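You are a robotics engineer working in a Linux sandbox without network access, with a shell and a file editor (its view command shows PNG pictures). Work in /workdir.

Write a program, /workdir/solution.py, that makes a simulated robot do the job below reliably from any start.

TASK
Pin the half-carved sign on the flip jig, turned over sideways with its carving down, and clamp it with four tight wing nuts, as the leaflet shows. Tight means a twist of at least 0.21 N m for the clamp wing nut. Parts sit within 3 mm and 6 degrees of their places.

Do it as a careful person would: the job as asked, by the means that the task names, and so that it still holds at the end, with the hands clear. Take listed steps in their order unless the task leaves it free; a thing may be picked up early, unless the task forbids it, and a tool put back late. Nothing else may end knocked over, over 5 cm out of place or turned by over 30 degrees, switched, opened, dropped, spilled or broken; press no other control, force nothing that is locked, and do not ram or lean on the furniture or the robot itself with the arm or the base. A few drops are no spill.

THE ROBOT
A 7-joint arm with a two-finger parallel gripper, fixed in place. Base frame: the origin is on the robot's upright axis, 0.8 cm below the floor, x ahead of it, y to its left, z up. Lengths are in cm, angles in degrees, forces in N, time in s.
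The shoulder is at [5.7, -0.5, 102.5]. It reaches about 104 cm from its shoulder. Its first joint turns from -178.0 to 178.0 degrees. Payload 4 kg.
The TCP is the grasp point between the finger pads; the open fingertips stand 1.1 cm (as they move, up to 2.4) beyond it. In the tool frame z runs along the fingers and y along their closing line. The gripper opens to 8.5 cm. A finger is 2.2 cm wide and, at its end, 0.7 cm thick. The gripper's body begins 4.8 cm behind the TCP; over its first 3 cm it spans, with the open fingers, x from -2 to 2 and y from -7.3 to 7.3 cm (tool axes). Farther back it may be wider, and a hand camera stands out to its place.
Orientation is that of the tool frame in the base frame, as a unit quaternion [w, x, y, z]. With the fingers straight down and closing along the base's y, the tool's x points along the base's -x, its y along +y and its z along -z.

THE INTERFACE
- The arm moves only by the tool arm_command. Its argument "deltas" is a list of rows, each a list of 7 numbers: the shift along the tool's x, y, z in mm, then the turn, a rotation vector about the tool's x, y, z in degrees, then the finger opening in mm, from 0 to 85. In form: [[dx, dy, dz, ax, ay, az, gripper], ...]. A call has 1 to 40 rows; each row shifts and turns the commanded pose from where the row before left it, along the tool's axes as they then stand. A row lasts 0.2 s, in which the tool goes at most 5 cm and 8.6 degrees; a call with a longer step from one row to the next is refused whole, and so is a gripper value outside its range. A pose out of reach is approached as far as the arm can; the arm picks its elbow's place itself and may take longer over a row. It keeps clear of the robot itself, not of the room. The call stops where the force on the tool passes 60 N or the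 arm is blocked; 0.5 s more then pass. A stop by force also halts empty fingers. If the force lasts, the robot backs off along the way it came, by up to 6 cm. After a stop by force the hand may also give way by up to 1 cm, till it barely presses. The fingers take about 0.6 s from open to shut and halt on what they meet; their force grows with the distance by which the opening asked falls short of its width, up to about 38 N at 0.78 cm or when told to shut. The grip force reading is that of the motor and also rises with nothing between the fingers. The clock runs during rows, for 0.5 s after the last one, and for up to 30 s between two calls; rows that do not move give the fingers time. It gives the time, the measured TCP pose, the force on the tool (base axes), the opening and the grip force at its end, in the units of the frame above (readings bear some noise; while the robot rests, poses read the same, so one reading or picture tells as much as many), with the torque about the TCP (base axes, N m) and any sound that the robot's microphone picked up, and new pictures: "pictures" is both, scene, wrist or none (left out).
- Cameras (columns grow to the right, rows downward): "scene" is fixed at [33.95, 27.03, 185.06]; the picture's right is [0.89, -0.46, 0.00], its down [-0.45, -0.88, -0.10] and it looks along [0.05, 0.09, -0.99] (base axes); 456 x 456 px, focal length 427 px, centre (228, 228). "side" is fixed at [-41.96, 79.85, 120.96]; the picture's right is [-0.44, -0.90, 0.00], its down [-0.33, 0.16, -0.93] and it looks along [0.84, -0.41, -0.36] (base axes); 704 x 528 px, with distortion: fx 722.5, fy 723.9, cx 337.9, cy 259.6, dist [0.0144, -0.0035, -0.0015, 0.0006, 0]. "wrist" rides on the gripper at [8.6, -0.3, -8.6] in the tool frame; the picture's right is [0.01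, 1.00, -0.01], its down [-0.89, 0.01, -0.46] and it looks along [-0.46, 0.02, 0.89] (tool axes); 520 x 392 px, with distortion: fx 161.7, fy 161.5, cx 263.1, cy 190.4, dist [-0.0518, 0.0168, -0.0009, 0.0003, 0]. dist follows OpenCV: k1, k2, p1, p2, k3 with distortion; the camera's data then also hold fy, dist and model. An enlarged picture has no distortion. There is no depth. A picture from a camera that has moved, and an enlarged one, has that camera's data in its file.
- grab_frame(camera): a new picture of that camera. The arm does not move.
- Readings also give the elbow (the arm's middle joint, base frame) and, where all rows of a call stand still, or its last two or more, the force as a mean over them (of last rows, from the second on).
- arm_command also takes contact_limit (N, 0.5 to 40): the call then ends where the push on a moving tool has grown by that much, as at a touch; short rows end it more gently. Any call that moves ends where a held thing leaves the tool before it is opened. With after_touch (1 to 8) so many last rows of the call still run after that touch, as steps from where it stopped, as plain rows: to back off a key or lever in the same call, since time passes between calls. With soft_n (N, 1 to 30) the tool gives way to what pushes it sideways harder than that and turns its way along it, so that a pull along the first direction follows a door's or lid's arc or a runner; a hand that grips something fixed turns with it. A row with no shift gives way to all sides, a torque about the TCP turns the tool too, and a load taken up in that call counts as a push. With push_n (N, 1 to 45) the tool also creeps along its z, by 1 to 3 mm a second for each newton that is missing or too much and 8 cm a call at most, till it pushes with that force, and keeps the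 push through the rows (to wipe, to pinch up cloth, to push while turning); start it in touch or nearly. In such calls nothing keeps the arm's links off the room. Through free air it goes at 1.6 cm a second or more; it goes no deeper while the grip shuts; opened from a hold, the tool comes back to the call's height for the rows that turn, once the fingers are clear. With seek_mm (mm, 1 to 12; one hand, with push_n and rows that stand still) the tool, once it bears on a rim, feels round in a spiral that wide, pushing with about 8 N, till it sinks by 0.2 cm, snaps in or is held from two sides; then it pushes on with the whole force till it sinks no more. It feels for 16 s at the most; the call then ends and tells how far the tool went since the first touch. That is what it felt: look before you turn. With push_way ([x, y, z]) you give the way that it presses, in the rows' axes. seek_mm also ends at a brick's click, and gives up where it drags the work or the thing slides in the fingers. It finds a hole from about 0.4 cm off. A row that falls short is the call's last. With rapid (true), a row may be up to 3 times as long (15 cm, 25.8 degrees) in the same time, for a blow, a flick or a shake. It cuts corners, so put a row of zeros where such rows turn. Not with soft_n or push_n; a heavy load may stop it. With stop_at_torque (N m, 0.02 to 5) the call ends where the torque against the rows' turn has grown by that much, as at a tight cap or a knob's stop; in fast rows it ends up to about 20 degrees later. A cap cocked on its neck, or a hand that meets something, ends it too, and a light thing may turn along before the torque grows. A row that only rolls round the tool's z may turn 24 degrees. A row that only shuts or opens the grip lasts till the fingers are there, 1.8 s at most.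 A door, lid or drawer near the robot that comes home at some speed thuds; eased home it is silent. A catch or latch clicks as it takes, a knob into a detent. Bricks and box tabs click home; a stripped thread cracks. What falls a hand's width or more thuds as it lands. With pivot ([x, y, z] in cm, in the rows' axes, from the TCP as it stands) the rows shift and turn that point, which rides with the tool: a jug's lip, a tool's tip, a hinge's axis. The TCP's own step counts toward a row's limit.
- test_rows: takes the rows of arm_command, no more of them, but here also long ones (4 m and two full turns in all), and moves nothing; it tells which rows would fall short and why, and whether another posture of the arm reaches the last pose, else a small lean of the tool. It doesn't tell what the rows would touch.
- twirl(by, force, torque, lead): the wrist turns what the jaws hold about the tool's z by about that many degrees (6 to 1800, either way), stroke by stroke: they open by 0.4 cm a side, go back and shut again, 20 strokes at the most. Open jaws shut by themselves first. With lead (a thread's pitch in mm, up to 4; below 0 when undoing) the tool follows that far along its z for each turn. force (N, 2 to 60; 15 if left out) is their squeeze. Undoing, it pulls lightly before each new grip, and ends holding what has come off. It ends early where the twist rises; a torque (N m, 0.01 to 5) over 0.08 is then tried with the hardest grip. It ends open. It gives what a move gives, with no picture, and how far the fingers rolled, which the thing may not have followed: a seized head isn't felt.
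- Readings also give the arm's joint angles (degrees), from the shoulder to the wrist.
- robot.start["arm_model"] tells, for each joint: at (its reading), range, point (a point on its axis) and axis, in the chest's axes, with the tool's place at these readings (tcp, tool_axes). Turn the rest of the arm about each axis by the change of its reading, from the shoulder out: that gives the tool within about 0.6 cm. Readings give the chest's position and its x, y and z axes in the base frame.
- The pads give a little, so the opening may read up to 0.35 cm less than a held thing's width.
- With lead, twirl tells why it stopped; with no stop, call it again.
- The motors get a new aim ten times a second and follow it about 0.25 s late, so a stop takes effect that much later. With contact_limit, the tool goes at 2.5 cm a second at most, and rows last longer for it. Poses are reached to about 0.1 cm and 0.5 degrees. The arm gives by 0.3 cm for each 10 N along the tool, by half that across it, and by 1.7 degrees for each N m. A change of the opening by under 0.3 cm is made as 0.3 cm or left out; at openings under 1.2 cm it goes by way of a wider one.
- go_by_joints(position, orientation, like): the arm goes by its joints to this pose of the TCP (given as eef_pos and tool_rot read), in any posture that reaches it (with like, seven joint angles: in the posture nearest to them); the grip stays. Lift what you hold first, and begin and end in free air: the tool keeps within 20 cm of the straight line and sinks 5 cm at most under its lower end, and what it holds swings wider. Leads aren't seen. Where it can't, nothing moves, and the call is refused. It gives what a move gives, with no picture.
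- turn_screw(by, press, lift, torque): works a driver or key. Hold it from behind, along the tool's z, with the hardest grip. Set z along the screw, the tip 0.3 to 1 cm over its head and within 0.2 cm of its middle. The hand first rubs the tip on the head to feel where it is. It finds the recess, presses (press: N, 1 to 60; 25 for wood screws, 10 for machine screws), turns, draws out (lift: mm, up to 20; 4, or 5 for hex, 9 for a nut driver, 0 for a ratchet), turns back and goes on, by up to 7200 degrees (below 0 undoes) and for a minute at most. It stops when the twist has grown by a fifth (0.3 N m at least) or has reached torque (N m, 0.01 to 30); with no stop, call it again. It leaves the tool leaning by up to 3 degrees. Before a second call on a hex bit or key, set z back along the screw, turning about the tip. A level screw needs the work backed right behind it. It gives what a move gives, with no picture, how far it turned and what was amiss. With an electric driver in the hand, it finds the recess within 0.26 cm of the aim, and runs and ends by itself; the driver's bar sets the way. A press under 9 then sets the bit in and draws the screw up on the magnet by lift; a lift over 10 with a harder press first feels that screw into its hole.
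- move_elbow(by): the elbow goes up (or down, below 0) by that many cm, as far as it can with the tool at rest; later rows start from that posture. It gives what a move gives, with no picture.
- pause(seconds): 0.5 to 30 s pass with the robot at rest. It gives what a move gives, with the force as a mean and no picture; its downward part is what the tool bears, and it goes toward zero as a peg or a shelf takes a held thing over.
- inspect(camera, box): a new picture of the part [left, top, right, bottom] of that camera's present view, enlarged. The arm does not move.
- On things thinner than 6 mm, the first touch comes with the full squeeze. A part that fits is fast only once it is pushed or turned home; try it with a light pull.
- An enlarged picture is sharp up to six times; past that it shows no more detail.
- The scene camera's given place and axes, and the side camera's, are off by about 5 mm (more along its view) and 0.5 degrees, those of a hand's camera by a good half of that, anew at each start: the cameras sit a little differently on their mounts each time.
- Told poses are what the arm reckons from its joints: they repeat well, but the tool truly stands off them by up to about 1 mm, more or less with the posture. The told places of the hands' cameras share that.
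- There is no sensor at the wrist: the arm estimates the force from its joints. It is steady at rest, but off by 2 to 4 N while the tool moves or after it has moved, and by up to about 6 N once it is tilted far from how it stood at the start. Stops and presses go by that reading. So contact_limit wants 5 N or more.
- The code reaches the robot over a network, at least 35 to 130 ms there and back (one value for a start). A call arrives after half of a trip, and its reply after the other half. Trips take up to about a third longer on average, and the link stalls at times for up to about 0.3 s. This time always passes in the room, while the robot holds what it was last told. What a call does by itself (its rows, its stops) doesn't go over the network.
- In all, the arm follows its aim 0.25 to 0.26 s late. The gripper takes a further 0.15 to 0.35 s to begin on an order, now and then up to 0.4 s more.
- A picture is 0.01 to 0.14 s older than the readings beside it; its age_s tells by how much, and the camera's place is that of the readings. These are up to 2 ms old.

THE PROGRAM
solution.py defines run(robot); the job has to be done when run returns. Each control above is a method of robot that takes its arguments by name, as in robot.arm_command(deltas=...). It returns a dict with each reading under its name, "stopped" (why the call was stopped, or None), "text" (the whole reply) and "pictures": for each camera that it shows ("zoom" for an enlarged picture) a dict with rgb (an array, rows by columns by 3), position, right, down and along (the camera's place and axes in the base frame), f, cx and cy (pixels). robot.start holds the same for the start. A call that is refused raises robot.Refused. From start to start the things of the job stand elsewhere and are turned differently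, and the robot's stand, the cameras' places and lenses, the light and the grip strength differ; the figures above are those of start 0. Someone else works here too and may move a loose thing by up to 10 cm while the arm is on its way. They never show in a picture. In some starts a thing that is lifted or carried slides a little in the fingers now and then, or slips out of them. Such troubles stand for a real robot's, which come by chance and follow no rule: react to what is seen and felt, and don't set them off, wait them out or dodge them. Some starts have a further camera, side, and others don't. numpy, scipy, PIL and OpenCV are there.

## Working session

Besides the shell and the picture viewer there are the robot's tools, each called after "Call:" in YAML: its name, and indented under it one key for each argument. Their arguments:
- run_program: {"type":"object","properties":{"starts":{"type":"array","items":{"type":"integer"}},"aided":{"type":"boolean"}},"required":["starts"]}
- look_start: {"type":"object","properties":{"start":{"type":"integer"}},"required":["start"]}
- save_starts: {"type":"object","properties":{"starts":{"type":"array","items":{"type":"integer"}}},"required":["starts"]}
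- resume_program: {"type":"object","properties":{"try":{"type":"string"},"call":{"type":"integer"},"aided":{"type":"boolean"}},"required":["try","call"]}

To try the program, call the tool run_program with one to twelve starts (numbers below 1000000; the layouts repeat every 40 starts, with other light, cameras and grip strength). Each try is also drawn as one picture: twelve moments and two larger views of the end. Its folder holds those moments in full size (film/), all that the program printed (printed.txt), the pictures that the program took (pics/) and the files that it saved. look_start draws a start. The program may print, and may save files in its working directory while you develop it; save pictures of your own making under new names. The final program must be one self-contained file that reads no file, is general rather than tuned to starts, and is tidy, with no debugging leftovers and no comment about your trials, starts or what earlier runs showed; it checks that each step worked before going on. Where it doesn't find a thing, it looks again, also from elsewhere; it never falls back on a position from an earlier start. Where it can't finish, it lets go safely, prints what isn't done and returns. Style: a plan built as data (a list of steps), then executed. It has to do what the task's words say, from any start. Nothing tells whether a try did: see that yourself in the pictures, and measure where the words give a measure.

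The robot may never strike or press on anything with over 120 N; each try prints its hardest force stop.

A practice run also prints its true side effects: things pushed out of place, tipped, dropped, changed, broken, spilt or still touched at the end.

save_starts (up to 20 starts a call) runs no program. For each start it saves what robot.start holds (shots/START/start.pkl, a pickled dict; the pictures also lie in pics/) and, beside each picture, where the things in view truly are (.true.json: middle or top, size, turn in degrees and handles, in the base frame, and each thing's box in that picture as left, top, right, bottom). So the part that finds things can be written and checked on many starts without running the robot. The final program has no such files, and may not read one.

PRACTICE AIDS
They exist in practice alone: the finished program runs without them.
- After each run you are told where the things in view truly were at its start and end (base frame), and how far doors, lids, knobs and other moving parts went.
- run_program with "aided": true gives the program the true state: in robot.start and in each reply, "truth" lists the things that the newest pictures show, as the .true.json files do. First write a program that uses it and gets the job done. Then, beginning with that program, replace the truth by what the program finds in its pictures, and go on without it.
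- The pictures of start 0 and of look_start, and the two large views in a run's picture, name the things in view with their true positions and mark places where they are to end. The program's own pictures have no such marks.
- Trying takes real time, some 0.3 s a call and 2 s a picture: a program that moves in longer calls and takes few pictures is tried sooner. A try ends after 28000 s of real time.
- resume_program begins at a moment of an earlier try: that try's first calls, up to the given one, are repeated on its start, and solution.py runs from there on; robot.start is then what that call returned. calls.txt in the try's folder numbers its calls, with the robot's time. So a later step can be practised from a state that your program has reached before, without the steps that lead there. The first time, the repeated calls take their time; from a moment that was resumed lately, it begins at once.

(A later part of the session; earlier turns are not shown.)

```bash
cd /workdir && cat src/50_bench.py src/65_pins.py
```

```text
# ---------------------------------------------------------------- finding things

SURE = {JIG: 0.6, BOARD: 0.55, SIGN: 0.6, LEAFLET: 0.45, CLAMP: 0.6, NUT: 0.45, PIN: 0.45}

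COUNT = {PIN: len(HOLES), CLAMP: len(STUDS), NUT: len(STUDS)}

USUAL_LIES = {
    CLAMP: [turn(Z, yaw) for yaw in range(0, 360, 8)],
    NUT: [turn(Z, yaw) for yaw in range(0, 180, 15)],
    PIN: [turn(Z, yaw) @ turn(X, 90) for yaw in range(0, 180, 6)]}
ODD_LIES = {
    CLAMP: [turn(Z, yaw) @ turn(X, pitch) @ turn(Y, roll) for yaw in range(0, 360, 8) for pitch, roll in
            ((0, 90), (0, -90), (0, 180), (22, 0), (-22, 0), (0, 40), (0, -40), (0, 135), (0, -135))],
    NUT: [turn(Z, yaw) @ turn(X, tilt) @ turn(Z, spin) for spin in range(0, 180, 30)
          for tilt in (30, 60, 85, 120, 152, 180) for yaw in range(0, 360 if tilt < 180 else 30, 15)],
    PIN: []}


class Bench:
    """What is known of the things on the bench.

    Loose parts lie about, fitted ones are on the jig, and the held one has its pose in the tool frame.
    """

    def __init__(self, arm):
        self.arm = arm
        self.level, self.scale = arm.foot, None
        self.jig = self.board = self.leaflet = self.sign = self.stand = self.held = None
        self.loose, self.fitted, self.empty_spots, self.used_spots = [], {}, [], []
        self.first_view = arm.look(arm.scene, arm.pose[:3, 3], 500)

    @property
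    def safe_height(self):
        return self.level + 16.5

    def things(self, but=None):
        known = [self.jig, self.board, self.leaflet, self.stand, self.sign, *self.loose, *self.fitted.values()]
        return [thing for thing in known if thing and thing is not but]

    def assembly(self, without=()):
        """The jig with the sign and the clamps that are on it, as one thing."""
        things = [thing for thing in (self.jig, *self.fitted.values())
                  if thing.shape in (JIG, SIGN, CLAMP) and thing not in without]
        solids = [self.jig.to_own(thing.to_base(solid)) for thing in things for solid in thing.shape.solids]
        return Thing(Shape(solids, step=0.5) if len(things) > 1 else JIG, self.jig.pose, self.scale)

    def move_jig(self, seen):
        """Take the jig, with all that is on it, to stand where it was seen."""
        change = standing([*seen.origin[:2], self.jig.origin[2]], heading(seen.pose[:3, 0])) @ inv(self.jig.pose)
        for thing in (self.jig, *self.fitted.values()):
            thing.pose = change @ thing.pose

    def carriers(self):
        return [thing for thing in self.things() if thing.shape in (JIG, BOARD, SIGN)]

    def ground(self, spot):
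        """The height of what a part would lie on at this spot."""
        column = np.array([(*spot[:2], self.level + z) for z in np.arange(0, 8, 0.04)])
        return max(column[carrier.distance(column) < 0.02, 2].max(initial=self.level) for carrier in self.carriers())

    def settled(self, part, view):
        """The part, shifted along the line of sight to each height at which it could be lying."""
        grounds = {self.ground(part.middle + 3 * toward(angle)) for angle in range(0, 360, 90)} | {self.level}
        for ground in grounds:
            middle = view.at_height(part.middle, ground + part.middle[2] - part.corners[:, 2].min())
            if any(self.ground(middle + 0.4 * toward(angle)) == ground for angle in range(0, 360, 90)):
                yield part.at(shift(middle - part.middle) @ part.pose)

    def clearance(self, body, but=None, enough=2.0):
        """The distance of a body from the bench top and the things on it."""
        points = body.to_base(np.vstack([body.shape.points, body.shape.corners]))
        least = min(enough, points[:, 2].min() - self.level)
        for thing in self.things(but):
            near = points[norm(points - thing.middle, axis=1) < thing.radius + enough + 2]
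            if len(near) and least > -0.5:
                corners = thing.corners
                least = min(least, thing.distance(near).min(), body.distance(corners[::len(corners) // 30 + 1]).min())
        return least

    def charts(self):
        """Charts of the bench: by the scene camera with the arm aside, then by the hand camera."""
        arm = self.arm
        for camera, azimuth, radius in ((arm.scene, -55, 31), (arm.wrist, 10, 52), (arm.wrist, 40, 50),
                                        (arm.wrist, 70, 52)):
            place = np.array([*(arm.shoulder + radius * toward(azimuth))[:2], self.level + 28])
            arm.travel(hand_down(place, azimuth), place[2] - 2)
            view = arm.look(camera, place - 28 * Z, 500)
            middle = view.at_height(view.eye + view.pose[:3, 2], self.level)
            yield Chart(view, middle, 80 if camera is arm.scene else 45, 0.4)

    def search(self, name, finder, *arguments):
        for chart in self.charts():
            found = finder(chart, *arguments)
            if found:
                return found
        self.empty_spots = []
        raise Trouble(f"{name} is not to be seen")

    def find_wooden(self, chart, shape, heights, known, attitudes=(np.eye(4),)):
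        """A wooden thing, wherever the chart shows warm colours apart from the known things."""
        view, clear = chart.view, chart.clear_of(known)
        scales, size = ([self.scale], 0.0) if self.scale else ([0.94, 1.0, 1.06], 0.03)
        warmth = np.maximum(chart.tone[..., 0] - chart.tone[..., 2] + 0.5, 0) * clear
        guesses = [Thing(shape, standing(view.at_height(spot, self.level + height), yaw) @ attitude, scale)
                   for spot in islice(chart.peaks(warmth, 4, 12), 5) for yaw in range(0, 180, 5)
                   for height, scale, attitude in product(heights, scales, attitudes)]
        room = slack(1, 0.3 if shape is SIGN else 0, 0, 3, size)
        found = [fit(guess, [view], room, 0.6) for guess in chart.search(guesses, 8, 10)
                 if all(norm((guess.origin - other.middle)[:2]) > 12 for other in known)]
        if not found:
            return None
        rough = best_of(found)
        close = self.arm.look(view.camera, rough.corners, 2)
        ways = [fit_around(rough.at(rough.pose @ turn(Z, yaw) @ attitude), [close], room, 1)
                for yaw in (0, 90, 180, 270) for attitude in attitudes]
        best = best_of(ways)
        if shape is SIGN:
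            best = max(ways, key=lambda sign: rate(sign, [close], SIGN.drawn))
        if shape is JIG:
            best = max((best, best.at(best.pose @ turn(Z, 180))), key=lambda jig: redness(close, jig.to_base(ARROWS)))
        return best if rate(best, [close]) > SURE[shape] else None

    def find_again(self, chart, thing):
        """A large thing that may have been shifted since it was last seen."""
        room = slack(1, 0, 0, 3)
        guesses = [thing.at(thing.pose @ turn(Z, yaw)) for yaw in range(-60, 61, 4)]
        rough = best_of(fit(guess, [chart.view], room, 0.6) for guess in [thing, *chart.search(guesses, 13, 6)])
        found = fit_around(rough, [self.arm.look(chart.view.camera, rough.corners, 2)], room, 1)
        return found if found.score > SURE[BOARD] else None

    def find_leaflet(self, chart):
        """The leaflet on its easel, by its busy print and its outline."""
        green = chart.tone[..., 1]
        print_work = np.abs(green - cv2.GaussianBlur(green, (0, 0), 2)) * chart.clear_of([self.jig])
        spots = [chart.view.at_height(spot, self.level + LEAFLET.middle[2])
                 for spot in islice(chart.peaks(print_work, 8, 20), 3)]
        guesses = [Thing(LEAFLET, standing(spot, heading(spot) - 90 + yaw) @ shift(-LEAFLET.middle))
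                   for spot in spots for yaw in range(-45, 46, 3)]
        best = best_of(fit(guess, [chart.view], slack(1, 1, 0, 3), 0.6) for guess in chart.search(guesses, 14, 6))
        return best if best.score > SURE[LEAFLET] else None

    def calibrate(self):
        """Measure the jig's size and height and the true poses of both cameras, all against each other."""
        arm, wrist, jig, rough = self.arm, self.arm.wrist, self.jig, self.jig.pose
        from_above = arm.look(arm.scene, jig.corners, 2)
        azimuth = heading(jig.origin - arm.shoulder)
        arm.grip(5.0)
        sightings = []
        for roll, out, aside, up in ((0, -2, 0, 17), (-80, 2, 3, 10), (0, 3, 0, 9), (80, -7, -3, 10)):
            place = jig.origin + out * toward(azimuth) + aside * toward(azimuth + 90) + up * Z
            arm.travel(arm.drawn_in(hand_down(place, azimuth + roll)), place[2])
            view = arm.look(wrist, jig.to_base(box(both(7), both(12), (0, 3))), 1)
            if not sightings:
                guesses = [jig.at(shift(up * Z) @ jig.pose) for up in np.arange(-2.4, 2.5, 0.6)]
                jig = best_of(fit_around(guess, [view], slack(1, 2, 0, 2), 1)
                              for guess in [jig, *Chart(view, jig.origin, 32, 0.25).search(guesses, 7, 3)])
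            sightings.append((jig, view))
            if roll == 0:
                pads = Thing(pads_shape(arm.asked_opening + 0.025), arm.pose)
                of_pads = arm.look(wrist, pads.corners, 0.7)
                of_pads.screens = []

        def try_fix(offset):
            wrist.fix = shift(offset)
            adjust([(pads, of_pads)], {wrist: wrist.doubt}, 0.25)
            return rate(pads, [of_pads]), wrist.fix

        wrist.fix = max(map(try_fix, product((-0.45, 0, 0.45), repeat=3)), key=lambda result: result[0])[1]
        views = [view for _, view in sightings]
        room = slack(1, 1, 0.1, 2, 0.03)
        jig = fit_around(jig, views, room, 1)
        for reach in (0.4, 0.2):
            adjust([(jig, view) for view in views] + [(pads, of_pads)], {jig: room, wrist: wrist.doubt}, reach)
        if min(rate(jig, [view]) for view in views) < SURE[JIG]:
            raise Trouble("the hand camera's pictures of the jig don't agree")
        self.jig, self.scale = jig.at(swing(jig.pose[:3, 2], Z, jig.origin) @ jig.pose), jig.scale
        self.level = jig.origin[2] - JIG_HEIGHT * jig.scale
        seen = best_of(fit_around(self.jig.at(pose), [from_above], slack(2, 2, 0.3, 2), 3) for pose in (jig.pose, rough))
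        arm.scene.fix = inv(from_above.told) @ self.jig.pose @ inv(seen.pose) @ from_above.pose

    def recognise(self, views, spot, shapes, span):
        """The small part that shows at a spot, however it lies."""
        first = views[0]
        chart = Chart(first, spot, span + 6, 0.1)
        sight = spot + np.outer(np.linspace(-4, 4, 25), unit(first.eye - spot))
        room = slack(0.5, 0.5 if len(views) > 1 else 0.03, 8, 10)
        found = []
        for lies, keep in ((USUAL_LIES, 4), (ODD_LIES, 14)):
            for shape in shapes:
                guesses = [Thing(shape, shift(spot) @ attitude @ shift(-shape.middle), self.scale)
                           for attitude in lies[shape]]
                found += [fit(part, views, room, 0.25) for guess in chart.search(guesses, span, keep)
                          if guess.distance(sight).min() < 0.6 for part in self.settled(guess, first)]
            found = [part for part in found if part.score > SURE[part.shape] and has_ends(part, views)]
            if any(map(plain, found)):
                break
        return best_of(found) if found else None

    def in_reach(self, chart):
        """The cells of a chart in which loose parts are looked for."""
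        way = chart.points - self.arm.shoulder
        known = [thing for thing in self.things() if thing.shape in (LEAFLET, *COUNT)]
        return (np.abs(norm(way[..., :2], axis=2) - 64) < 34) & (way[..., 1] > -0.45 * way[..., 0]) & chart.clear_of(known)

    def bright_spots(self, chart):
        """The spots that are brighter than the bench top or the wood round them."""
        bright, within = chart.tone.min(axis=2), self.in_reach(chart)
        bare = within & chart.clear_of(self.things())
        bare &= np.abs(bright - np.median(bright[bare & (norm(chart.points - self.board.origin, axis=2) < 25)])) < 0.3
        total, weight = (cv2.GaussianBlur(layer.astype(np.float32), (0, 0), 15) for layer in (bright * bare, bare))
        ground = (total + 1e-4) / (weight + 1e-5)
        for wood in (self.board, self.jig, self.stand):
            face = cv2.erode((chart.shown & ~chart.clear_of([wood])).astype(np.uint8), np.ones((7, 7))) > 0
            if face.any():
                ground[face] = np.percentile(bright[face], 65) + 0.1
        return islice(chart.peaks(np.clip(bright - ground, 0, 0.5) * within, 0.8, 2, 0.03), 40)

    def odd_spots(self, chart):
        """The small spots that stand out from what is round them, above all those that didn't at first."""
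        tone, first = chart.tone, Chart(self.first_view, chart.middle, (chart.count + 0.5) * chart.cell, chart.cell)
        odd = norm(tone - cv2.medianBlur(np.uint8(45 * tone + 0.5), 15) / 45, axis=2)
        new = np.clip(norm(tone - first.tone, axis=2) / (odd + 0.03), 0.3, 1) ** 2
        return islice(chart.peaks(np.minimum(odd, 0.4) * new * self.in_reach(chart), 0.6, 2.5, 0.015), 30)

    def trust(self, part):
        """A part's score, lessened where a close look has found nothing before."""
        return part.score - 0.2 * sum(norm((part.middle - spot)[:2]) < 2.5 for spot in self.empty_spots)

    def find_parts(self, chart, spots, shapes):
        """The parts of these shapes, not known yet, that lie at these spots."""
        known, parts = [thing for thing in self.things() if thing.shape in COUNT], []
        for spot in spots:
            spot = chart.view.at_height(spot, self.ground(spot) + (0.3 if PIN in shapes else 1))
            certain = [part.shape for part in known] + [part.shape for part in parts if plain(part)]
            missing = [shape for shape in shapes if certain.count(shape) < COUNT[shape]]
            if missing and all(part.distance(spot[None])[0] > 0.7 for part in parts):
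                part = self.recognise([self.arm.look(chart.view.camera, spot, 6.5, self.things())], spot, missing, 3)
                if (part and self.trust(part) > SURE[part.shape]
                        and all(norm((part.middle - other.middle)[:2]) > 1.5 for other in known + parts)):
                    parts.append(part)
        return parts

    def find_standing_pins(self, chart):
        """The pins that stand in the holes of the clamp board."""
        pins = []
        for (x, y), end in product(BOARD_HOLES, (1, -1)):
            pin = Thing(PIN, self.board.place((x, end * y, -BOARD_HOLE_DEPTH)), self.scale)
            view = self.arm.look(chart.view.camera, pin.middle, 3, self.things())
            pins.append(fit_around(pin, [view], slack(0.5, 0, 1), 0.6))
        return [pin for pin in pins if self.trust(pin) > SURE[PIN]]

    def find_loose(self, chart, wanted):
        """Take stock of the loose parts anew; give those of the wanted shape."""
        def lacks(shape):
            return sum(thing.shape is shape for thing in self.things()) < COUNT[shape]

        def add(parts):
            for part in sorted(parts, key=self.trust, reverse=True):
                if lacks(part.shape):
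                    self.loose.append(part)

        if chart.view.camera is self.arm.scene:
            self.loose = []
        add(self.find_parts(chart, self.bright_spots(chart), (CLAMP, NUT)))
        if lacks(PIN):
            add(self.find_standing_pins(chart))
        if lacks(wanted):
            add(self.find_parts(chart, self.odd_spots(chart), [wanted]))
        DEBUG('found'); CHECK(*self.loose); checkpoint(self, 'found')
        return [part for part in self.loose if part.shape is wanted]


def plain(thing):
    """Whether a thing shows so well that no other reading of the pictures need be tried."""
    return thing.score > SURE[thing.shape] + 0.15


def has_ends(part, views):
    """Whether what was taken for a pin ends where it should, unlike the long edge of something else."""
    return part.shape is not PIN or all(
        rate(part.at(part.pose @ shift(way * (PIN_LENGTH + 0.3) * part.scale * Z)), views) < part.score / 2 for way in (1, -1))


def redness(view, points):
    colours = view.colours(points)
    return (colours[:, 0] - 2 * colours[:, 1] + colours[:, 2]).max()


def survey(bench):
    """Find the jig, measure the cameras on it, and find the boards beside it."""
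    bench.jig = bench.search("the jig", bench.find_wooden, JIG, [JIG_HEIGHT], [])
    bench.calibrate()
    bench.board = bench.search("the clamp board", bench.find_wooden, BOARD, [BOARD_HEIGHT * bench.scale], [bench.jig])
    bench.leaflet = bench.search("the leaflet", bench.find_leaflet)
    find_sign(bench)


def find_sign(bench):
    bench.sign = bench.search("the sign", bench.find_wooden, SIGN, [STAND_HEIGHT + SIGN_HALF[2]],
                              [bench.jig, bench.board, bench.leaflet], (np.eye(4), turn(Y, 180)))
    x, y, _ = bench.sign.origin
    bench.stand = Thing(stand_shape(STAND_HEIGHT), standing((x, y, bench.level), heading(bench.leaflet.pose[:3, 0])))


def survey_again(bench):
    """Find the large things anew, and forget where the loose parts were."""
    bench.loose = []
    bench.move_jig(bench.search("the jig", bench.find_again, bench.assembly()))
    bench.board = bench.search("the clamp board", bench.find_again, bench.board)
    if SIGN not in bench.fitted:
        find_sign(bench)


# ---------------------------------------------------------------- the jig and its pins

def make_room(bench):
    """Slide the jig a little by its nearest stud, if another is out of reach or the sign can't be brought to it."""
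    arm, jig = bench.arm, bench.jig
    near, *_, far = sorted(jig.to_base([(*stud, STUD_HEIGHT) for stud in STUDS]), key=lambda top: norm(top - arm.shoulder))
    bench.search("a clamp", bench.find_loose, CLAMP)

    def price(way):
        trial, over_stud = copy(bench), hand_down(far + way + 3 * Z, 0)
        trial.jig = jig.at(shift(way) @ jig.pose)
        if way.any() and bench.clearance(jig.at(shift(way + Z) @ jig.pose), jig) < 0.5:
            return None
        cramped = all(stance_at_jig(trial, sign_seat(trial.jig) @ grasp)[1] is None for _, grasp in sign_grasps(bench.scale))
        return 10 * norm(arm.drawn_in(over_stud) - over_stud) + 100 * cramped, way

    _, way = cheapest([(0, 0 * Z)] + [(5 + length, length * toward(angle))
                                      for length in (1.4, 2.1, 2.8, 3.5) for angle in range(0, 360, 20)], price)
    if not way.any():
        return
    DEBUG('slide jig', way)
    pose = min((hand_down(near + 0.8 * Z, heading(way) + side) for side in (90, -90)),
               key=lambda pose: effort(bench, pose, 2.4, 0.2, 1) or np.inf)
    arm.grip(2.4)
    go(bench, shift(2.5 * Z) @ pose)
    if not arm.reach(pose):
        raise Trouble("the fingers met something on their way to a stud")
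    arm.grip(0)
    arm.step(shift(way) @ pose, stride=0.3)
    let_go(bench)
    survey_again(bench)


def press_home(bench, top, most):
    """Press with the shut fingertips on what stands up to most cm over a point.
    Tell how far it still stands over that point."""
    arm = bench.arm
    arm.grip(0)

    def price(side):
        pose = arm.leaned(hand_down(top + fingertip(0) * Z, side), top, 0.5)
        cost = effort(bench, shift(0.5 * Z) @ pose, 0, 0.2, 0.3)
        return cost is not None and (cost + norm(turn_vector(arm.pose, pose)) / 90, pose)

    _, pose = cheapest([(0, side) for side in range(0, 360, 15)], price)
    if pose is None:
        raise Trouble("there is no room to press a part home")
    go(bench, shift((most + 0.4) * Z) @ pose)
    arm.feel(shift(-0.8 * Z) @ pose, stride=0.25)
    proud = arm.press_down_to(pose)
    arm.step(arm.raised(arm.aim, arm.aim[2, 3] + 3))
    return proud


def insert_pin(bench, hole):
    arm, mouth = bench.arm, (*hole, 0)
    seats = [bench.jig.place(mouth) @ turn(Z, yaw) for yaw in range(0, 360, 15)]
    go(bench, shift(2 * Z) @ fetch(bench, PIN, seats))
    for seek in (0, 2, 3):
        pose = line_up(bench, mouth)
        arm.press(8 if seek else 4, seek=seek)
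        goal = frame(pose[:3, :3], [*(arm.pose if seek else pose)[:2, 3], pose[2, 3] - PIN_DEPTH])
        if arm.press_down_to(goal, most=15) < PIN_DEPTH - 0.25:
            break
        arm.move(shift(2 * Z) @ pose)
    else:
        raise Trouble("a pin doesn't find its hole")
    let_go(bench)
    arm.rise(pose[2, 3] + 3.5)
    bench.fitted[PIN, hole] = Thing(PIN, bench.jig.place((*hole, -PIN_DEPTH)), bench.scale)


def fit_pin(bench, hole):
    """Put a pin into a hole of the jig and press it home."""
    if (PIN, hole) not in bench.fitted:
        insert_pin(bench, hole)
    proud = press_home(bench, bench.fitted[PIN, hole].to_base(PIN_LENGTH * Z), PIN_DEPTH)
    DEBUG('proud', proud)
    if proud < -0.4:
        del bench.fitted[PIN, hole]
        raise Trouble("there is no pin in the hole")
    if proud > 0.2:
        raise Trouble("a pin isn't home in its hole")
```

```bash
cd /workdir && cat src/60_parts.py
```

```text
# ---------------------------------------------------------------- handling small parts

Hold = namedtuple("Hold", "closing point depth spare width penalty")
Hold.__doc__ = """A way to hold a part: the closing line, the point between the pads, how far the fingertips
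pass that point, how much of that depth can be spared, the width, and how much worse than the best it is."""

GRIP_WIDTHS = {PIN: (0.3, 0.9), CLAMP: (1.6, 7.0), NUT: (0.8, 3.2), SIGN: (0.6, 1.5)}


def cheapest(options, price):
    """The best of the options, which are (known cost, item) pairs, as such a pair.
    price(item) gives an item's further cost and its final form, or None if it won't do."""
    best = np.inf, None
    for cost, item in sorted(options, key=lambda option: option[0]):
        if cost >= best[0]:
            break
        priced = price(item)
        if priced and cost + priced[0] < best[0]:
            best = cost + priced[0], priced[1]
    return best


def hand_at(pose, opening):
    return Thing(hand_shape(round(opening, 1)), pose)


def effort(bench, pose, opening, need, wish, but=None):
    """How awkward and cramped a pose is for the arm; None if it has less clearance than it needs."""
    posture = bench.arm.posture(pose)
    if posture is None:
        return None
    room = bench.clearance(hand_at(pose, opening), but, wish)
    return posture[1] + 3 * (wish - room) / wish if room >= need else None


def go(bench, goal):
    """Go to a pose over the things on the bench, and round the leaflet."""
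    arm, height = bench.arm, bench.safe_height

    def free(a, b):
        steps = int(max(norm(b[:3, 3] - a[:3, 3]) / 2, norm(turn_vector(a, b)) / 15)) + 2
        return all(bench.clearance(hand_at(between(a, b, k / steps), arm.opening)) > 1 for k in range(1, steps))

    if not bench.held and arm.miss(goal) < 12 and arm.can_slide_to(goal) and free(arm.pose, goal):
        return arm.move(goal)
    arm.rise(height)
    above = arm.raised(goal, height)
    if not free(arm.pose, above):
        for pose in (arm.pose, above):
            line = (pose[:3, 3] - arm.shoulder) * (1, 1, 0)
            arm.swing_to(shift(-max(norm(line) - 55, 0) * unit(line) + 3 * Z) @ pose)
    arm.travel(goal, height)


def view_from(bench, point, sides, margin, out=0.0, but=None):
    """A close picture of a point by the hand camera, from about one of these sides."""
    arm = bench.arm

    def price(option):
        side, up = option
        pose = arm.leaned(hand_down(point + up * Z + out * toward(side), side), point, 0.5)
        cost = effort(bench, pose, arm.asked_opening, 1.0, 1.5)
        return cost is not None and (cost + norm(turn_vector(arm.pose, pose)) / 180, pose)

    _, pose = cheapest([(abs(off) / 15 + up / 4, (side + off, up))
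                        for side, off, up in product(sides, (0, 25, -25, 50, -50, 90, -90), (7.5, 11, 15))], price)
    if pose is None:
        raise Trouble("there is no room for a close look")
    go(bench, pose)
    return arm.look(arm.wrist, point, margin, bench.things(but))


def toe_known(clamp, views):
    """The clamp with its long toe where the views show it; None if they don't tell."""
    points, tangents = CLAMP.points, CLAMP.tangents
    steps = (points[:, 2] < CLAMP_STEP - 0.02) & (np.abs(tangents[:, 1]) < 0.5)
    ways = [fit(clamp.at(clamp.pose @ turn(Z, yaw)), views, slack(0.1, 0.1, 1, 1), 0.08) for yaw in (0, 180)]
    first, second = (rate(way, views, steps) for way in ways)
    return ways[int(second > first)] if abs(first - second) > 0.1 else None


def examine(bench, part):
    """Measure a loose part in close pictures from two sides."""
    bench.arm.grip(max(bench.arm.asked_opening, 7.0 if part.shape is CLAMP else 4.0))
    lengthwise = heading(part.pose[:3, 1])
    views = [view_from(bench, part.middle, (side, side + 180), part.radius + 1, out, part)
             for side, out in ((lengthwise + 90, 4), (lengthwise, 0))]
    room = slack(0.5, 0.5, 4, 6)
    found = fit_around(part, views, room, 0.6)
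    if not plain(found) and (part.shape is not PIN or part.tilt > 45):
        others = [bench.recognise(order, part.middle, [part.shape], 2) for order in (views, views[::-1])]
        found = best_of([found] + [fit_around(other, views, room, 0.6) for other in others if other])
    DEBUG('examined', [rate(found, [view]) for view in views]); CHECK(found); checkpoint(bench, 'examined')
    if min(rate(found, [view]) for view in views) < SURE[part.shape] - 0.12 or found.score < SURE[part.shape]:
        bench.empty_spots.append(part.middle)
        raise Trouble("a part is not where it was seen")
    if part.shape is PIN and found.tilt > 45:
        found = min((found, found.at(found.pose @ turn(X, 180, PIN.middle * found.scale))),
                    key=lambda pin: plan_grasp(bench, pin)[0])
    if part.shape is CLAMP:
        found = toe_known(found, views) or toe_known(found, [
            view_from(bench, found.middle, [heading(found.middle - views[0].eye)], part.radius, 6, part), *views])
        if not found:
            raise Trouble("the pictures don't show which toe of a clamp is the long one")
    bench.loose[bench.loose.index(part)] = found
    return found


def holds(part):
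    """The ways in which a loose part can be held."""
    x, y, z = part.pose[:3, :3].T
    size, hinge = part.scale, unit(np.cross(z, Z))
    level_lines = [toward(angle) for angle in range(0, 180, 15)]
    if part.shape is PIN and part.tilt < 30:
        return [Hold(line, part.to_base(2.9 * Z), 1.15 * size, 0.8, 0.6 * size, 0) for line in level_lines]
    if part.shape is PIN:
        return [Hold(hinge, part.to_base(2.9 * Z), 0.3, 0.8, 0.6 * size, 0)]
    if part.shape is CLAMP:
        return [Hold(x, part.to_base(1.2 * Z), 0.85, 0.8, 2 * CLAMP_HALF_WIDTH * size, 0),
                Hold(y, part.to_base(1.6 * Z), 1.0, 0.8, 2 * CLAMP_HALF_LENGTH * size, 4),
                Hold(z, part.to_base(1.0 * Z), 0.8, 1.0, CLAMP_HEIGHT * size, 8)]
    if part.tilt < 12:
        return [Hold(x, part.to_base(0.95 * Z), 0.7, 0.3, 2 * NUT_WING * size, 0)] + [
            Hold(line, part.to_base(0.95 * Z), 0.45, 0.2, (1.3 + 1.6 * abs(line @ x)) * size, 12 + 4 * abs(line @ x))
            for line in (y, *level_lines) if abs(line @ x) < 0.9]
    return [Hold(line, part.to_base(0.45 * Z), 0.8, 0.7, 2 * NUT_WING * size, 12 * abs(line @ z))
            for line in (hinge, *level_lines)]


def plan_grasp(bench, part):
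    """The cost of the best grasp of a loose part, and its tool pose and opening."""
    def pose_for(hold, side, lean):
        across = side * hold.closing
        along = apply(turn(across, lean), unit(across * across[2] - Z))
        return frame(np.column_stack([np.cross(across, along), across, along]),
                     hold.point + (hold.depth - fingertip(hold.width)) * along)

    def price(option):
        hold, pose, gap = option
        opening = min(hold.width + gap, 8.5)
        if bench.arm.posture(pose) is None:
            return None
        lift = 0.0
        while lift <= hold.spare:
            lifted = shift(lift * Z) @ pose
            room = min(bench.clearance(hand_at(lifted, width), part, 0.3) for width in (hold.width, opening))
            if room > 0.12:
                cost = effort(bench, lifted, opening, 0.12, 0.3, part)
                free = all(bench.clearance(hand_at(lifted @ shift(-back * Z), opening), part) > 0.1 for back in (0.7, 1.5, 3))
                return cost is not None and free and (cost + lift / hold.spare, (lifted, opening))
            lift += max(0.17 - room, 0.08)
        return None

    options = []
    asides = {PIN: [0], CLAMP: [0, 1.2, -1.2], NUT: [0, 0.7, -0.7]}[part.shape]
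    for hold, side, lean in product(holds(part), (1, -1), range(-60, 61, 5)):
        if abs(hold.closing[2]) < 0.75:
            pose = pose_for(hold, side, lean)
            askew = angle_between(pose[:3, 2], -part.pose[:3, 2])
            options += [(hold.penalty + askew / 10 + min(askew, 5) / 3 + 1.3 - gap + 4 * abs(aside),
                         (hold, pose @ shift(aside * X), gap)) for gap, aside in product((1.3, 0.7), asides)]
    return cheapest(options, price)


def check_grip(bench, shape):
    least, most = GRIP_WIDTHS[shape]
    if not least < bench.arm.opening / bench.scale < most:
        bench.held = None
        raise Trouble("the hand doesn't hold the part")


def grasp(bench, part):
    """Close the fingers on a loose part."""
    arm = bench.arm
    _, plan = plan_grasp(bench, part)
    if plan is None:
        raise Trouble("there is no room to grasp a part")
    pose, opening = plan
    arm.grip(opening)
    go(bench, pose @ shift(-3.5 * Z))
    if rate(fit(part, [view := arm.look(arm.wrist, part.corners, 0.5, bench.things(part))], slack(0.1, 0.05), 0.15),
            [view]) < 0.3:
        raise Trouble("a part is no longer where it was measured")
    for back in (0.8, 0):
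        if arm.feel(pose @ shift(-back * Z)) and arm.miss(pose) > 0.3:
            raise Trouble("the fingers met something on their way to a part")
    if part.shape is PIN and part.tilt > 45:
        arm.press(5)
    arm.grip(0)
    check_grip(bench, part.shape)
    held = part.at(inv(arm.pose) @ part.pose)
    bench.held = held.at(shift(-held.middle[1] * Y) @ held.pose)
    bench.loose.remove(part)


def pick(bench, part):
    arm = bench.arm
    part = examine(bench, part)
    grasp(bench, part)
    arm.step(arm.raised(arm.pose, arm.pose[2, 3] + 2.5), stride=0.6)
    check_grip(bench, part.shape)


def lay_down(bench):
    """Set the held part down on a free place of the clamp board, as nearly upright as it can be."""
    arm, held, board = bench.arm, bench.held, bench.board
    others = [part.middle for part in bench.loose] + [bench.jig.origin]
    options = []
    for x, y in product(range(-6, 7, 3), range(-9, 10, 3)):
        spot = board.to_base((x, y, 0))
        cost = (max(0, 8 - min(norm(spot - other) for other in others)) + max(0, norm(spot - arm.shoulder) - 70)
                + max(abs(x), abs(y) - 3) / 4 + sum(max(0, 5 - norm(spot - used)) for used in bench.used_spots[-3:]))
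        options.append((cost, spot))
    spots = sorted(options, key=lambda option: option[0])[:8]

    def price(option):
        spot, attitude = option
        part = held.at(attitude @ held.pose)
        pose = shift([*(spot - part.middle)[:2], spot[2] - part.corners[:, 2].min()]) @ attitude
        drop = max(0, spot[2] + 0.1 - hand_at(pose, arm.opening).corners[:, 2].min())
        pose = shift(drop * Z) @ pose
        cost = effort(bench, shift(0.4 * Z) @ pose, arm.opening + 1.2, 0.4, 0.5) if drop < 0.6 else None
        if cost is None or bench.clearance(held.at(shift(0.8 * Z) @ pose @ held.pose)) < 0.7:
            return None
        return cost + 3 * drop, pose

    attitudes = [(abs(lean), hand_down(np.zeros(3), side) @ turn(Y, lean))
                 for side, lean in product(range(0, 360, 20), range(-65, 66, 5))]
    wanted = 90 if held.shape is PIN else 0
    _, pose = cheapest([(cost + abs(held.at(attitude @ held.pose).tilt - wanted) / 5 + lean / 30, (spot, attitude))
                        for (cost, spot), (lean, attitude) in product(spots, attitudes)], price)
    if pose is None:
        raise Trouble("there is no room to lay a part down")
    go(bench, shift(2 * Z) @ pose)
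    check_grip(bench, held.shape)
    arm.feel(shift(-0.05 * Z) @ pose, stride=0.25)
    bench.loose.append(held.at(arm.pose @ held.pose))
    bench.used_spots.append(bench.loose[-1].middle)
    let_go(bench)


def let_go(bench, gap=1.2):
    arm = bench.arm
    arm.grip(arm.opening + gap)
    bench.held = None
    arm.step(arm.drawn_in(arm.pose @ shift(-3.5 * Z)), stride=1.0)


def is_held_well(held):
    """Whether a part is held from above: a clamp by its long sides, a nut by the tips of its wings."""
    return (180 - held.tilt < {PIN: 60, CLAMP: 30, NUT: 3.5}[held.shape]
            and (held.shape is PIN or abs(held.pose[1, 0]) > 0.98))


def fetch(bench, shape, seats, wound=0):
    """Take up a part so that it can be brought to one of these poses, regrasping it if need be.
    Give the tool pose that brings it there, with the arm's last joint wound to about this angle."""
    arm = bench.arm

    def price(seat):
        pose = seat @ inv(bench.held.pose)
        leaned = arm.leaned(pose, seat[:3, 3])
        lean = angle_between(pose[:3, 2], leaned[:3, 2])
        cost = effort(bench, leaned, arm.opening + 1.2, 0.1, 0.2) if lean < 6.5 else None
        return cost is not None and (cost + lean + abs(arm.posture(leaned)[0][6] - wound) / 30, leaned)

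    for _ in range(5):
        parts = [part for part in bench.loose if part.shape is shape] or bench.search("a part", bench.find_loose, shape)
        costs = [plan_grasp(bench, part)[0] - 20 * (bench.jig.distance(part.middle[None])[0] < 3) for part in parts]
        if min(costs) == np.inf:
            parts = [other for other in bench.loose if any(norm(other.middle - part.middle) < 7 for part in parts)]
            costs = [plan_grasp(bench, part)[0] for part in parts]
        pick(bench, parts[np.argmin(costs)])
        if bench.held.shape is shape and is_held_well(bench.held):
            _, pose = cheapest([(0, seat) for seat in seats], price)
            if pose is not None:
                return pose
        lay_down(bench)
    raise Trouble("a part could not be got into a good grip")


def look_at_held(bench):
    """Measure how the held part lies in the fingers. Too little shows of a pin to tell more than a small shift."""
    arm, held = bench.arm, bench.held
    check_grip(bench, held.shape)
    part = held.at(arm.pose @ held.pose)
    view, room = arm.look(arm.wrist, part.corners, 0.6), slack(0.03, 0.03, 0.5, 1)
    found = fit(part, [view], room, 0.15)
    if held.shape is PIN and found.score < SURE[PIN]:
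        return
    if held.shape is not PIN:
        sunk = best_of(fit(part.at(shift(-down * Z) @ part.pose), [view], room, 0.15) for down in (0.15, 0.3, 0.45, 0.6))
        found = sunk if sunk.score > found.score + 0.08 else found
    if found.score < SURE[held.shape]:
        free = slack((0.4, 0.05), 0.4, (2, 10), 3, axes=arm.pose)
        slid = [arm.pose @ shift((x, 0, z)) @ turn(Y, angle, held.middle) @ held.pose
                for x, z, angle in product((0, -0.4, 0.4), (0, -0.3, 0.4), (0, -15, 15))]
        found = best_of([found] + [fit(held.at(pose), [view], free, 0.25) for pose in slid])
        if found.score < SURE[held.shape] - 0.15:
            raise Trouble("the part doesn't lie in the fingers as it should")
    DEBUG('held', found.score, (found.origin - part.origin) @ arm.pose[:3, :3], found.tilt)
    bench.held = found.at(inv(arm.pose) @ found.pose)


def look_at_jig(bench, point, doubtful=()):
    """The jig as the hand camera shows it round a point. The doubtful things on it don't serve as marks."""
    arm, room = bench.arm, slack(0.3, 0.06, 0.03, 1)
    held = [bench.held.at(arm.pose @ bench.held.pose)] if bench.held else []
    view = arm.look(arm.wrist, point + 2 * arm.pose[:3, 0], 7, [*bench.loose, *held, *doubtful])
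    whole = fit_around(bench.assembly(doubtful), [view], room, 0.6)
    if whole.score < SURE[JIG]:
        turned = [whole.at(turn(Z, angle, point) @ bench.jig.pose) for angle in (0, -7, 7, -14)]
        whole = best_of([whole] + [fit_around(guess, [view], slack(1, 0.06, 0.03, 5), 2.4) for guess in turned])
    if whole.score < SURE[JIG] - 0.15:
        raise Trouble("the jig is not where it was")
    bench.move_jig(whole)
    view.screens += bench.fitted.values()
    jig = fit(bench.jig.at(whole.pose), [view], room / 3, 0.12)
    DEBUG('whole', whole.score, jig.score, jig.to_base(bench.jig.to_own(point)) - point)
    bench.move_jig(jig)
    return jig


def line_up(bench, mouth, yaw=None):
    """Bring the held part by sight to just over a point of the jig. Give the tool pose with the part there."""
    arm = bench.arm
    look_at_held(bench)
    jig = look_at_jig(bench, bench.jig.to_base(mouth))
    part = arm.pose @ bench.held.pose
    attitude = swing(part[:3, 2], Z) @ part if yaw is None else jig.pose @ turn(Z, yaw)
    pose = arm.leaned(frame(attitude[:3, :3], jig.to_base(mouth)) @ inv(bench.held.pose), jig.to_base(mouth))
    arm.step(shift(0.9 * Z) @ pose, 0.5, 3.0)
    arm.settle(shift(0.25 * Z) @ pose, [bench.held.origin])
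    return pose
```

```bash
cd /workdir && cat src/70_sign.py src/75_clamps.py
```

```text
# ---------------------------------------------------------------- the sign

def sign_seat(jig):
    return jig.place(SIGN_HALF[2] * Z) @ turn(Y, 180)


def sign_grasps(scale):
    """Tool poses, in the sign's frame, that hold a corner by its faces where it will overhang the jig's riser."""
    grasps = []
    for x, y, up, slant in product((1, -1), (1, -1), (1, -1), (45, 35, 55, 65, 25, 75)):
        inward = -toward(90 - slant) * (x, y, 0)
        edge = RISER_HALF_WIDTH * scale + 0.35 + PAD_HALF_WIDTH * abs(inward[1])
        tcp = np.array([x * edge, y * 5.2 * scale, 0]) - fingertip(1.2) * inward
        grasps.append((abs(slant - 47) / 15, frame(np.column_stack([np.cross(up * Z, inward), up * Z, inward]), tcp)))
    return grasps


def levered(bench, pose, pitch, tipped=0.0):
    """The tool pose and the opening with which a hand that points down by pitch pinches the sign, while the sign
    is tipped up over its far batten. Pose is the flat grasp of the lying sign; tipped by pitch, it is flat again."""
    thickness, ahead, askew = 2 * SIGN_HALF[2] * bench.scale, pose[:3, 2], np.radians(pitch - tipped)
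    hinge, under = np.cross(Z, ahead), pose[:3, 3] - thickness / 2 * Z
    width = (thickness + fingertip(thickness) * np.sin(askew)) / np.cos(askew)
    far = max((corner - under) @ ahead for corner in bench.stand.corners if corner[2] > bench.stand.middle[2])
    pinch = turn(hinge, pitch - tipped, under) @ shift((width - thickness) / 2 * Z) @ pose
    return turn(hinge, tipped, under + far * ahead) @ pinch, width


def backed(pose):
    return pose @ shift(-3.5 * Z)


def stoop_path(bench, pose):
    """Poses that lead from high up, with the fingers down, to above a more level pose.
    On that way a held sign clears the bench, and its weight doesn't twist it in the fingers."""
    arm = bench.arm
    top = frame((swing(pose[:3, 2], -Z) @ pose)[:3, :3], arm.shoulder + 54 * toward(heading(pose[:3, 3] - arm.shoulder)))
    path = [between(top, pose, share) for share in np.linspace(0, 1, 7)]
    return [arm.drawn_in(shift((bench.safe_height - 18.5 * way[2, 2] - way[2, 3]) * Z) @ way) for way in path]


def path_cost(arm, path):
    """How awkward a path is at its worst; None if the arm can't follow it."""
    postures = []
    for posture in map(arm.posture, path):
        if posture is None or postures and np.abs(posture[0] - postures[-1][0]).max() > 70:
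            return None
        postures.append(posture)
    return max(cost for _, cost in postures)


def straighten_up(bench):
    arm = bench.arm
    if arm.pose[2, 2] > -0.85:
        top, *path = stoop_path(bench, arm.aim)
        arm.step(top, 2.5, 6, path[::-1])


def stoop_to(bench, pose):
    top, *path = stoop_path(bench, pose)
    straighten_up(bench)
    bench.arm.travel(top, top[2, 3] - 8)
    bench.arm.move(pose, 2.5, 6, path)


def stance_at_stand(bench, pose):
    """The cost and the least pitch of the hand with which the sign can be taken or laid down in this flat grasp."""
    for pitch in (6, 12, 18, 26, 34):
        pinch, width = levered(bench, pose, pitch)
        if effort(bench, pinch, width + 1, 0.25, 0.3, bench.sign) is None:
            continue
        flat = levered(bench, pose, pitch, pitch)[0]
        costs = [path_cost(bench.arm, [pinch, end, *stoop_path(bench, end)[::-1]]) for end in (backed(pinch), flat)]
        if None not in costs and bench.clearance(hand_at(backed(pinch), width + 1), bench.sign, 0.3) > 0.25:
            return max(costs) + (pitch / 15) ** 2, pitch
    return np.inf, None


def stance_at_jig(bench, pose):
    """The cost and the least height over its seat at which the sign can be let go from this grasp."""
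    cost = path_cost(bench.arm, [pose, backed(pose), *stoop_path(bench, pose)[::-1]])
    for lift in np.linspace(0.1, (PIN_LENGTH - PIN_DEPTH) * bench.scale - 0.45, 7) if cost is not None else ():
        if all(bench.clearance(hand_at(shift(lift * Z) @ way, 2.2), bench.sign, 0.3) > 0.17 for way in (pose, backed(pose))):
            return cost + lift ** 2 + 10 * max(0, lift - 1.6), lift
    return np.inf, None


def plan_sign(bench):
    """How to take the sign from its battens: the grasp and, if it isn't to go to the jig in that grasp,
    the pose in which to lay it back on the battens so that a better one can follow."""
    sign, grasps = bench.sign, sign_grasps(bench.scale)

    def lying(angle):
        return frame((turn(Z, angle) @ sign.pose)[:3, :3], [*bench.stand.origin[:2], sign.origin[2]]) if angle else sign.pose

    @lru_cache(maxsize=None)
    def at_stand(k, angle):
        return stance_at_stand(bench, lying(angle) @ grasps[k][1])[0]

    @lru_cache(maxsize=None)
    def to_jig(angle):
        return cheapest(at_jig, lambda k: (at_stand(k, angle), k))

    at_jig = [(cost + stance_at_jig(bench, sign_seat(bench.jig) @ grasp)[0], k) for k, (cost, grasp) in enumerate(grasps)]
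    if min(at_jig)[0] == np.inf:
        raise Trouble("there is no room to bring the sign to the jig")

    def price(option):
        k, angle = option
        if not angle or at_stand(k, angle) == np.inf:
            return None if angle else (0, option)
        then = np.mean([min(to_jig((angle + off) % 360)[0], 30) for off in (-15, 0, 15)])
        return at_stand(k, angle) + then - min(at_jig)[0], option

    options = [(to_jig(0)[0], (to_jig(0)[1], 0))]
    options += [(7 + cost + at_stand(k, 0) + min(at_jig)[0], (k, angle))
                for (k, (cost, _)), angle in product(enumerate(grasps), range(15, 360, 15))]
    _, best = cheapest(options, price)
    if best is None:
        raise Trouble("there is no room to take hold of the sign")
    return grasps[best[0]][1], lying(best[1]) if best[1] else None


def sign_views(bench, points, margin=1.5):
    return [bench.arm.look(camera, points, margin) for camera in (bench.arm.scene, bench.arm.wrist)]


def measure_sign(bench):
    """Measure the sign, and the stand that it lies on, with both cameras."""
    sign = bench.sign
    views = sign_views(bench, np.vstack([sign.corners, bench.stand.corners]), 3)
    guesses = [sign.at(frame((turn(Z, yaw) @ sign.pose)[:3, :3], sign.origin)) for yaw in (0, -6, 6)]
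    sign = best_of(fit_around(guess, views, slack(0.5, 0.3, 0.1, 3), 2) for guess in guesses)
    if rate(sign, views, SIGN.drawn) < SURE[SIGN]:
        raise Trouble("the sign is not where it was seen")
    for view in views:
        view.screens += [sign, bench.jig]
    room, height = slack(1, 0, 0, 5), sign.corners[:, 2].min() - bench.level
    shapes = [stand_shape(height, *sizes) for sizes in product((1, 0.945, 1.055), repeat=2)]
    rough = [fit(Thing(shapes[0], standing([*(sign.origin[:2] + offset), bench.level], yaw)), views, room, 0.7)
             for offset in product((-2, 0, 2), repeat=2) for yaw in range(0, 180, 12)]
    guesses = [bench.stand, *sorted(rough, key=lambda thing: -thing.score)[:6]]
    stand = best_of(fit(Thing(shape, guess.pose), views, room, 0.5) for shape in shapes for guess in guesses)
    bench.sign, bench.stand = sign, fit_around(stand, views, room, 1)


def approach_sign(bench):
    """Bring the hand before the corner by which the sign is to be taken; give that plan."""
    arm = bench.arm
    for _ in range(4):
        grasp, turned = plan_sign(bench)
        pose = bench.sign.pose @ grasp
        pitch = stance_at_stand(bench, pose)[1]
        pinch, width = levered(bench, pose, pitch)
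        above = shift(5 * Z) @ backed(pinch)
        arm.grip(width + 1)
        DEBUG('plan', pitch, turned is None, arm.miss(above), norm(turn_vector(arm.pose, above)))
        if arm.miss(above) < 6 and norm(turn_vector(arm.pose, above)) < 35:
            arm.move(above, 1.5, 4)
            return pose, pitch, turned
        stoop_to(bench, above)
        measure_sign(bench)
        CHECK(bench.sign, bench.stand)
    raise Trouble("the sign can't be measured well enough")


def take_sign(bench):
    """Lift the sign off its battens; give the pose in which it has to be laid back there, if any."""
    arm = bench.arm
    pose, pitch, turned = approach_sign(bench)
    pinch = levered(bench, pose, pitch)[0]
    for goal in (backed(pinch), pinch):
        if not arm.reach(goal):
            arm.step(backed(arm.aim))
            raise Trouble("the hand met something on its way to the sign")
    arm.grip(0)
    DEBUG('pinch', arm.opening, levered(bench, pose, pitch)[1])
    bench.held, bench.sign = bench.sign.at(inv(pose) @ bench.sign.pose), None
    path = [levered(bench, pose, pitch, share * pitch)[0] for share in (0.33, 0.66, 1)]
    arm.move(shift(3 * Z) @ path[-1], 0.5, via=path)
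    check_grip(bench, SIGN)
    return turned


def look_at_sign(bench):
    """Measure how the sign lies in the fingers, and where the jig stands, with both cameras."""
    arm, jig = bench.arm, bench.jig.at(bench.jig.pose)
    check_grip(bench, SIGN)
    sign = bench.held.at(arm.pose @ bench.held.pose)
    over_jig = norm((sign.origin - jig.origin)[:2]) < 8
    views = sign_views(bench, np.vstack([sign.corners, jig.corners]) if over_jig else sign.corners)
    views[1].camera = own = Camera("wrist", arm.wrist.lens, slack(0.15, 0.15, 0.3, 0.3))
    own.fix = arm.wrist.fix
    room, pads = slack(0.5, 0.2, 1, 3), apply(arm.pose, 1.4 * Z)
    found = fit(sign, views, room, 0.35)
    if not plain(found):
        found = best_of([found] + [fit_around(sign.at(turn(Z, angle, pads) @ sign.pose), views, room, 0.8)
                                   for angle in range(-24, 25, 4)])
    if over_jig:
        jig_views = [copy(view) for view in views]
        for view in jig_views:
            view.screens = [*view.screens, found]
        jig = fit_around(jig, jig_views[:1], slack(0.3, 0, 0, 1), 0.6)
        adjust([(found, view) for view in views] + [(jig, view) for view in jig_views],
               {found: room, jig: slack(0.3, 0, 0, 1), own: own.doubt}, 0.2)
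        DEBUG('jig', [rate(jig, [v]) for v in jig_views], jig.origin - bench.jig.origin)
        if rate(jig, jig_views) < SURE[JIG] - 0.2:
            raise Trouble("the jig is not where it was")
        bench.move_jig(jig)
    else:
        adjust([(found, view) for view in views], {found: room, own: own.doubt}, 0.2)
    DEBUG('sign', [rate(found, [v]) for v in views], 'moved', (found.origin - sign.origin) @ arm.pose[:3, :3], turn_vector(sign.pose, found.pose), 'cam', own.fix[:3, 3] - arm.wrist.fix[:3, 3], turn_vector(arm.wrist.fix, own.fix))
    if rate(found, views) < SURE[SIGN] - 0.15:
        raise Trouble("the sign doesn't lie in the fingers as it should")
    bench.held = found.at(inv(arm.pose) @ found.pose)


def release_sign(bench, opening):
    arm = bench.arm
    arm.grip(opening)
    bench.held = None
    arm.step(backed(arm.aim), stride=0.6)
    straighten_up(bench)


def rest_sign(bench, place):
    """Lay the sign back on its battens, in about this pose."""
    arm = bench.arm

    def price(angle):
        lying = place @ turn(Z, angle)
        pose = lying @ inv(bench.held.pose)
        pose = swing(pose[:3, 1], Z * np.sign(pose[2, 1]), pose[:3, 3]) @ pose
        pose[2, 3] = lying[2, 3]
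        cost, pitch = stance_at_stand(bench, pose)
        return cost, (lying, pose, pitch)

    _, best = cheapest([(abs(angle) / 2, angle) for angle in range(-180, 180, 5)], price)
    if best is None:
        raise Trouble("there is no room to lay the sign down")
    lying, pose, pitch = best
    path = [levered(bench, pose, pitch, share * pitch)[0] for share in (1, 0.66, 0.33)]
    stoop_to(bench, shift(2 * Z) @ path[0])
    check_grip(bench, SIGN)
    pinch, width = levered(bench, pose, pitch)
    arm.step(pinch, 0.4, via=path)
    DEBUG('down', arm.opening, width, arm.force)
    bench.sign = bench.held.at(lying)
    release_sign(bench, width + 1)


def thread_sign(bench):
    """Lower the held sign onto the pins and let go of it."""
    arm, pin_tops = bench.arm, (PIN_LENGTH - PIN_DEPTH) * bench.scale
    stoop_to(bench, shift((pin_tops + 1.5) * Z) @ sign_seat(bench.jig) @ inv(bench.held.pose))
    for seek in (0, 2, 3):
        for height in (0.8, 0.3, 0.25):
            look_at_sign(bench)
            pose = sign_seat(bench.jig) @ inv(bench.held.pose)
            arm.settle(shift((pin_tops + height) * Z) @ pose, bench.held.to_base([(*hole, 0) for hole in HOLES]))
        lift = stance_at_jig(bench, pose)[1] or pin_tops - 0.7
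        if seek:
            arm.press(6, seek=seek)
        DEBUG('lift', lift, seek)
        if arm.reach(shift((pose[2, 3] + lift - arm.aim[2, 3]) * Z) @ arm.aim, 0.12):
            bench.fitted[SIGN] = bench.held.at(sign_seat(bench.jig))
            return release_sign(bench, 2.2)
        arm.step(shift((pose[2, 3] + pin_tops + 1.5 - arm.aim[2, 3]) * Z) @ arm.aim, 0.4)
    raise Trouble("the sign doesn't go onto the pins")


def fit_sign(bench):
    """Turn the sign over, put it on the pins and press it down."""
    for _ in range(4):
        if SIGN in bench.fitted:
            return check_sign(bench)
        turned = take_sign(bench)
        look_at_sign(bench)
        CHECK(bench.held.at(bench.arm.pose @ bench.held.pose))
        if turned is None:
            thread_sign(bench)
        else:
            rest_sign(bench, turned)
    raise Trouble("the sign could not be got into a good grip")


def check_sign(bench):
    """See that the sign is on the pins with its arrow the right way, and feel that it lies on the jig."""
    sign = bench.fitted[SIGN]
    view = view_from(bench, sign.origin + 8 * Z, [heading(bench.arm.pose[:3, 0])], 9, but=sign)
    seen = fit_around(sign, [view], slack(0.5, 1, 1, 2), 1.5)
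    DEBUG('on jig', seen.score, rate(seen, [view], SIGN.drawn), seen.origin - sign.origin)
    if rate(seen, [view], SIGN.drawn) < 0.5 or norm((seen.origin - sign.origin)[:2]) > 1.2:
        raise Trouble("the sign doesn't lie on the pins as it should")
    proud = press_home(bench, bench.jig.to_base(2 * SIGN_HALF[2] * Z), PIN_LENGTH - PIN_DEPTH)
    DEBUG('proud', proud)
    if abs(proud) > 0.3:
        raise Trouble("the sign doesn't lie flat on the jig")


# ---------------------------------------------------------------- clamps

def clamp_yaw(stud):
    """The turn against the jig that points a clamp's long toe at the sign."""
    return 180 if stud[1] > 0 else 0


def clamp_seat(jig, stud):
    """Where a clamp belongs, with a hair of play to the sign."""
    return jig.place((*stud, 0)) @ turn(Z, clamp_yaw(stud)) @ shift(-0.06 * Y)


def clamp_is_true(bench, stud, across, angle):
    """Measure a clamp against the jig; tell whether it is within so many cm and degrees of its seat."""
    clamp, side = bench.fitted[CLAMP, stud], heading(bench.arm.pose[:3, 0])
    for sides in ([side], [side - 90, side + 90]):
        view = view_from(bench, clamp.middle, sides, clamp.radius + 1, but=clamp)
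        jig = look_at_jig(bench, clamp.origin, [clamp])
        seen = fit_around(clamp, [view], slack(0.4, 0.02, 0.5, 5), 1.2)
        if seen.score > SURE[CLAMP] - 0.1:
            bench.fitted[CLAMP, stud] = seen
            off = inv(clamp_seat(jig, stud)) @ seen.pose
            DEBUG('clamp', seen.score, off[:3, 3], turn_vector(np.eye(4), off))
            return norm(off[:2, 3]) < across and abs(heading(off[:3, 0])) < angle
    if (NUT, stud) not in bench.fitted:
        del bench.fitted[CLAMP, stud]
    raise Trouble("a clamp doesn't lie flat over its stud")


def set_clamp(bench, stud):
    """Bring the held clamp, which is over its stud, to its seat and let go of it."""
    seat = clamp_seat(bench.jig, stud)
    pose = bench.arm.leaned(seat @ inv(bench.held.pose), seat[:3, 3])
    lift = 0.1 + seat[2, 3] - bench.held.at(pose @ bench.held.pose).corners[:, 2].min()
    bench.arm.settle(shift(lift * Z) @ pose, [bench.held.origin])
    bench.fitted[CLAMP, stud] = bench.held.at(seat)
    let_go(bench)


def thread_clamp(bench, stud):
    """Fetch a clamp and lower it over a stud, a little back from the sign."""
    arm, mouth = bench.arm, np.array([*stud, STUD_HEIGHT]) + 0.45 * np.sign(stud[1]) * Y
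    go(bench, arm.drawn_in(shift((STUD_HEIGHT + 2) * Z) @ fetch(bench, CLAMP, [clamp_seat(bench.jig, stud)])))
    for seek in (0, 2, 3):
        pose = line_up(bench, mouth, clamp_yaw(stud))
        if seek:
            arm.press(8, seek=seek)
        floor = pose[2, 3] - STUD_HEIGHT * bench.scale
        arm.reach(shift((floor + 0.3 - arm.aim[2, 3]) * Z) @ arm.aim, 0.2)
        if arm.pose[2, 3] < floor + 0.7:
            return
        DEBUG('clamp stuck', seek, arm.pose[2, 3] - floor)
        arm.move(shift(2 * Z) @ pose, 0.6)
    raise Trouble("a clamp doesn't go over its stud")


def fit_clamp(bench, stud):
    """Put a clamp over a stud, with its long toe on the sign."""
    if (CLAMP, stud) not in bench.fitted:
        thread_clamp(bench, stud)
        set_clamp(bench, stud)
    for _ in range(3):
        if clamp_is_true(bench, stud, 0.16, 3):
            return
        clamp = bench.fitted.pop((CLAMP, stud))
        bench.loose.append(clamp)
        grasp(bench, clamp)
        set_clamp(bench, stud)
    raise Trouble("a clamp doesn't stay in its place")
```

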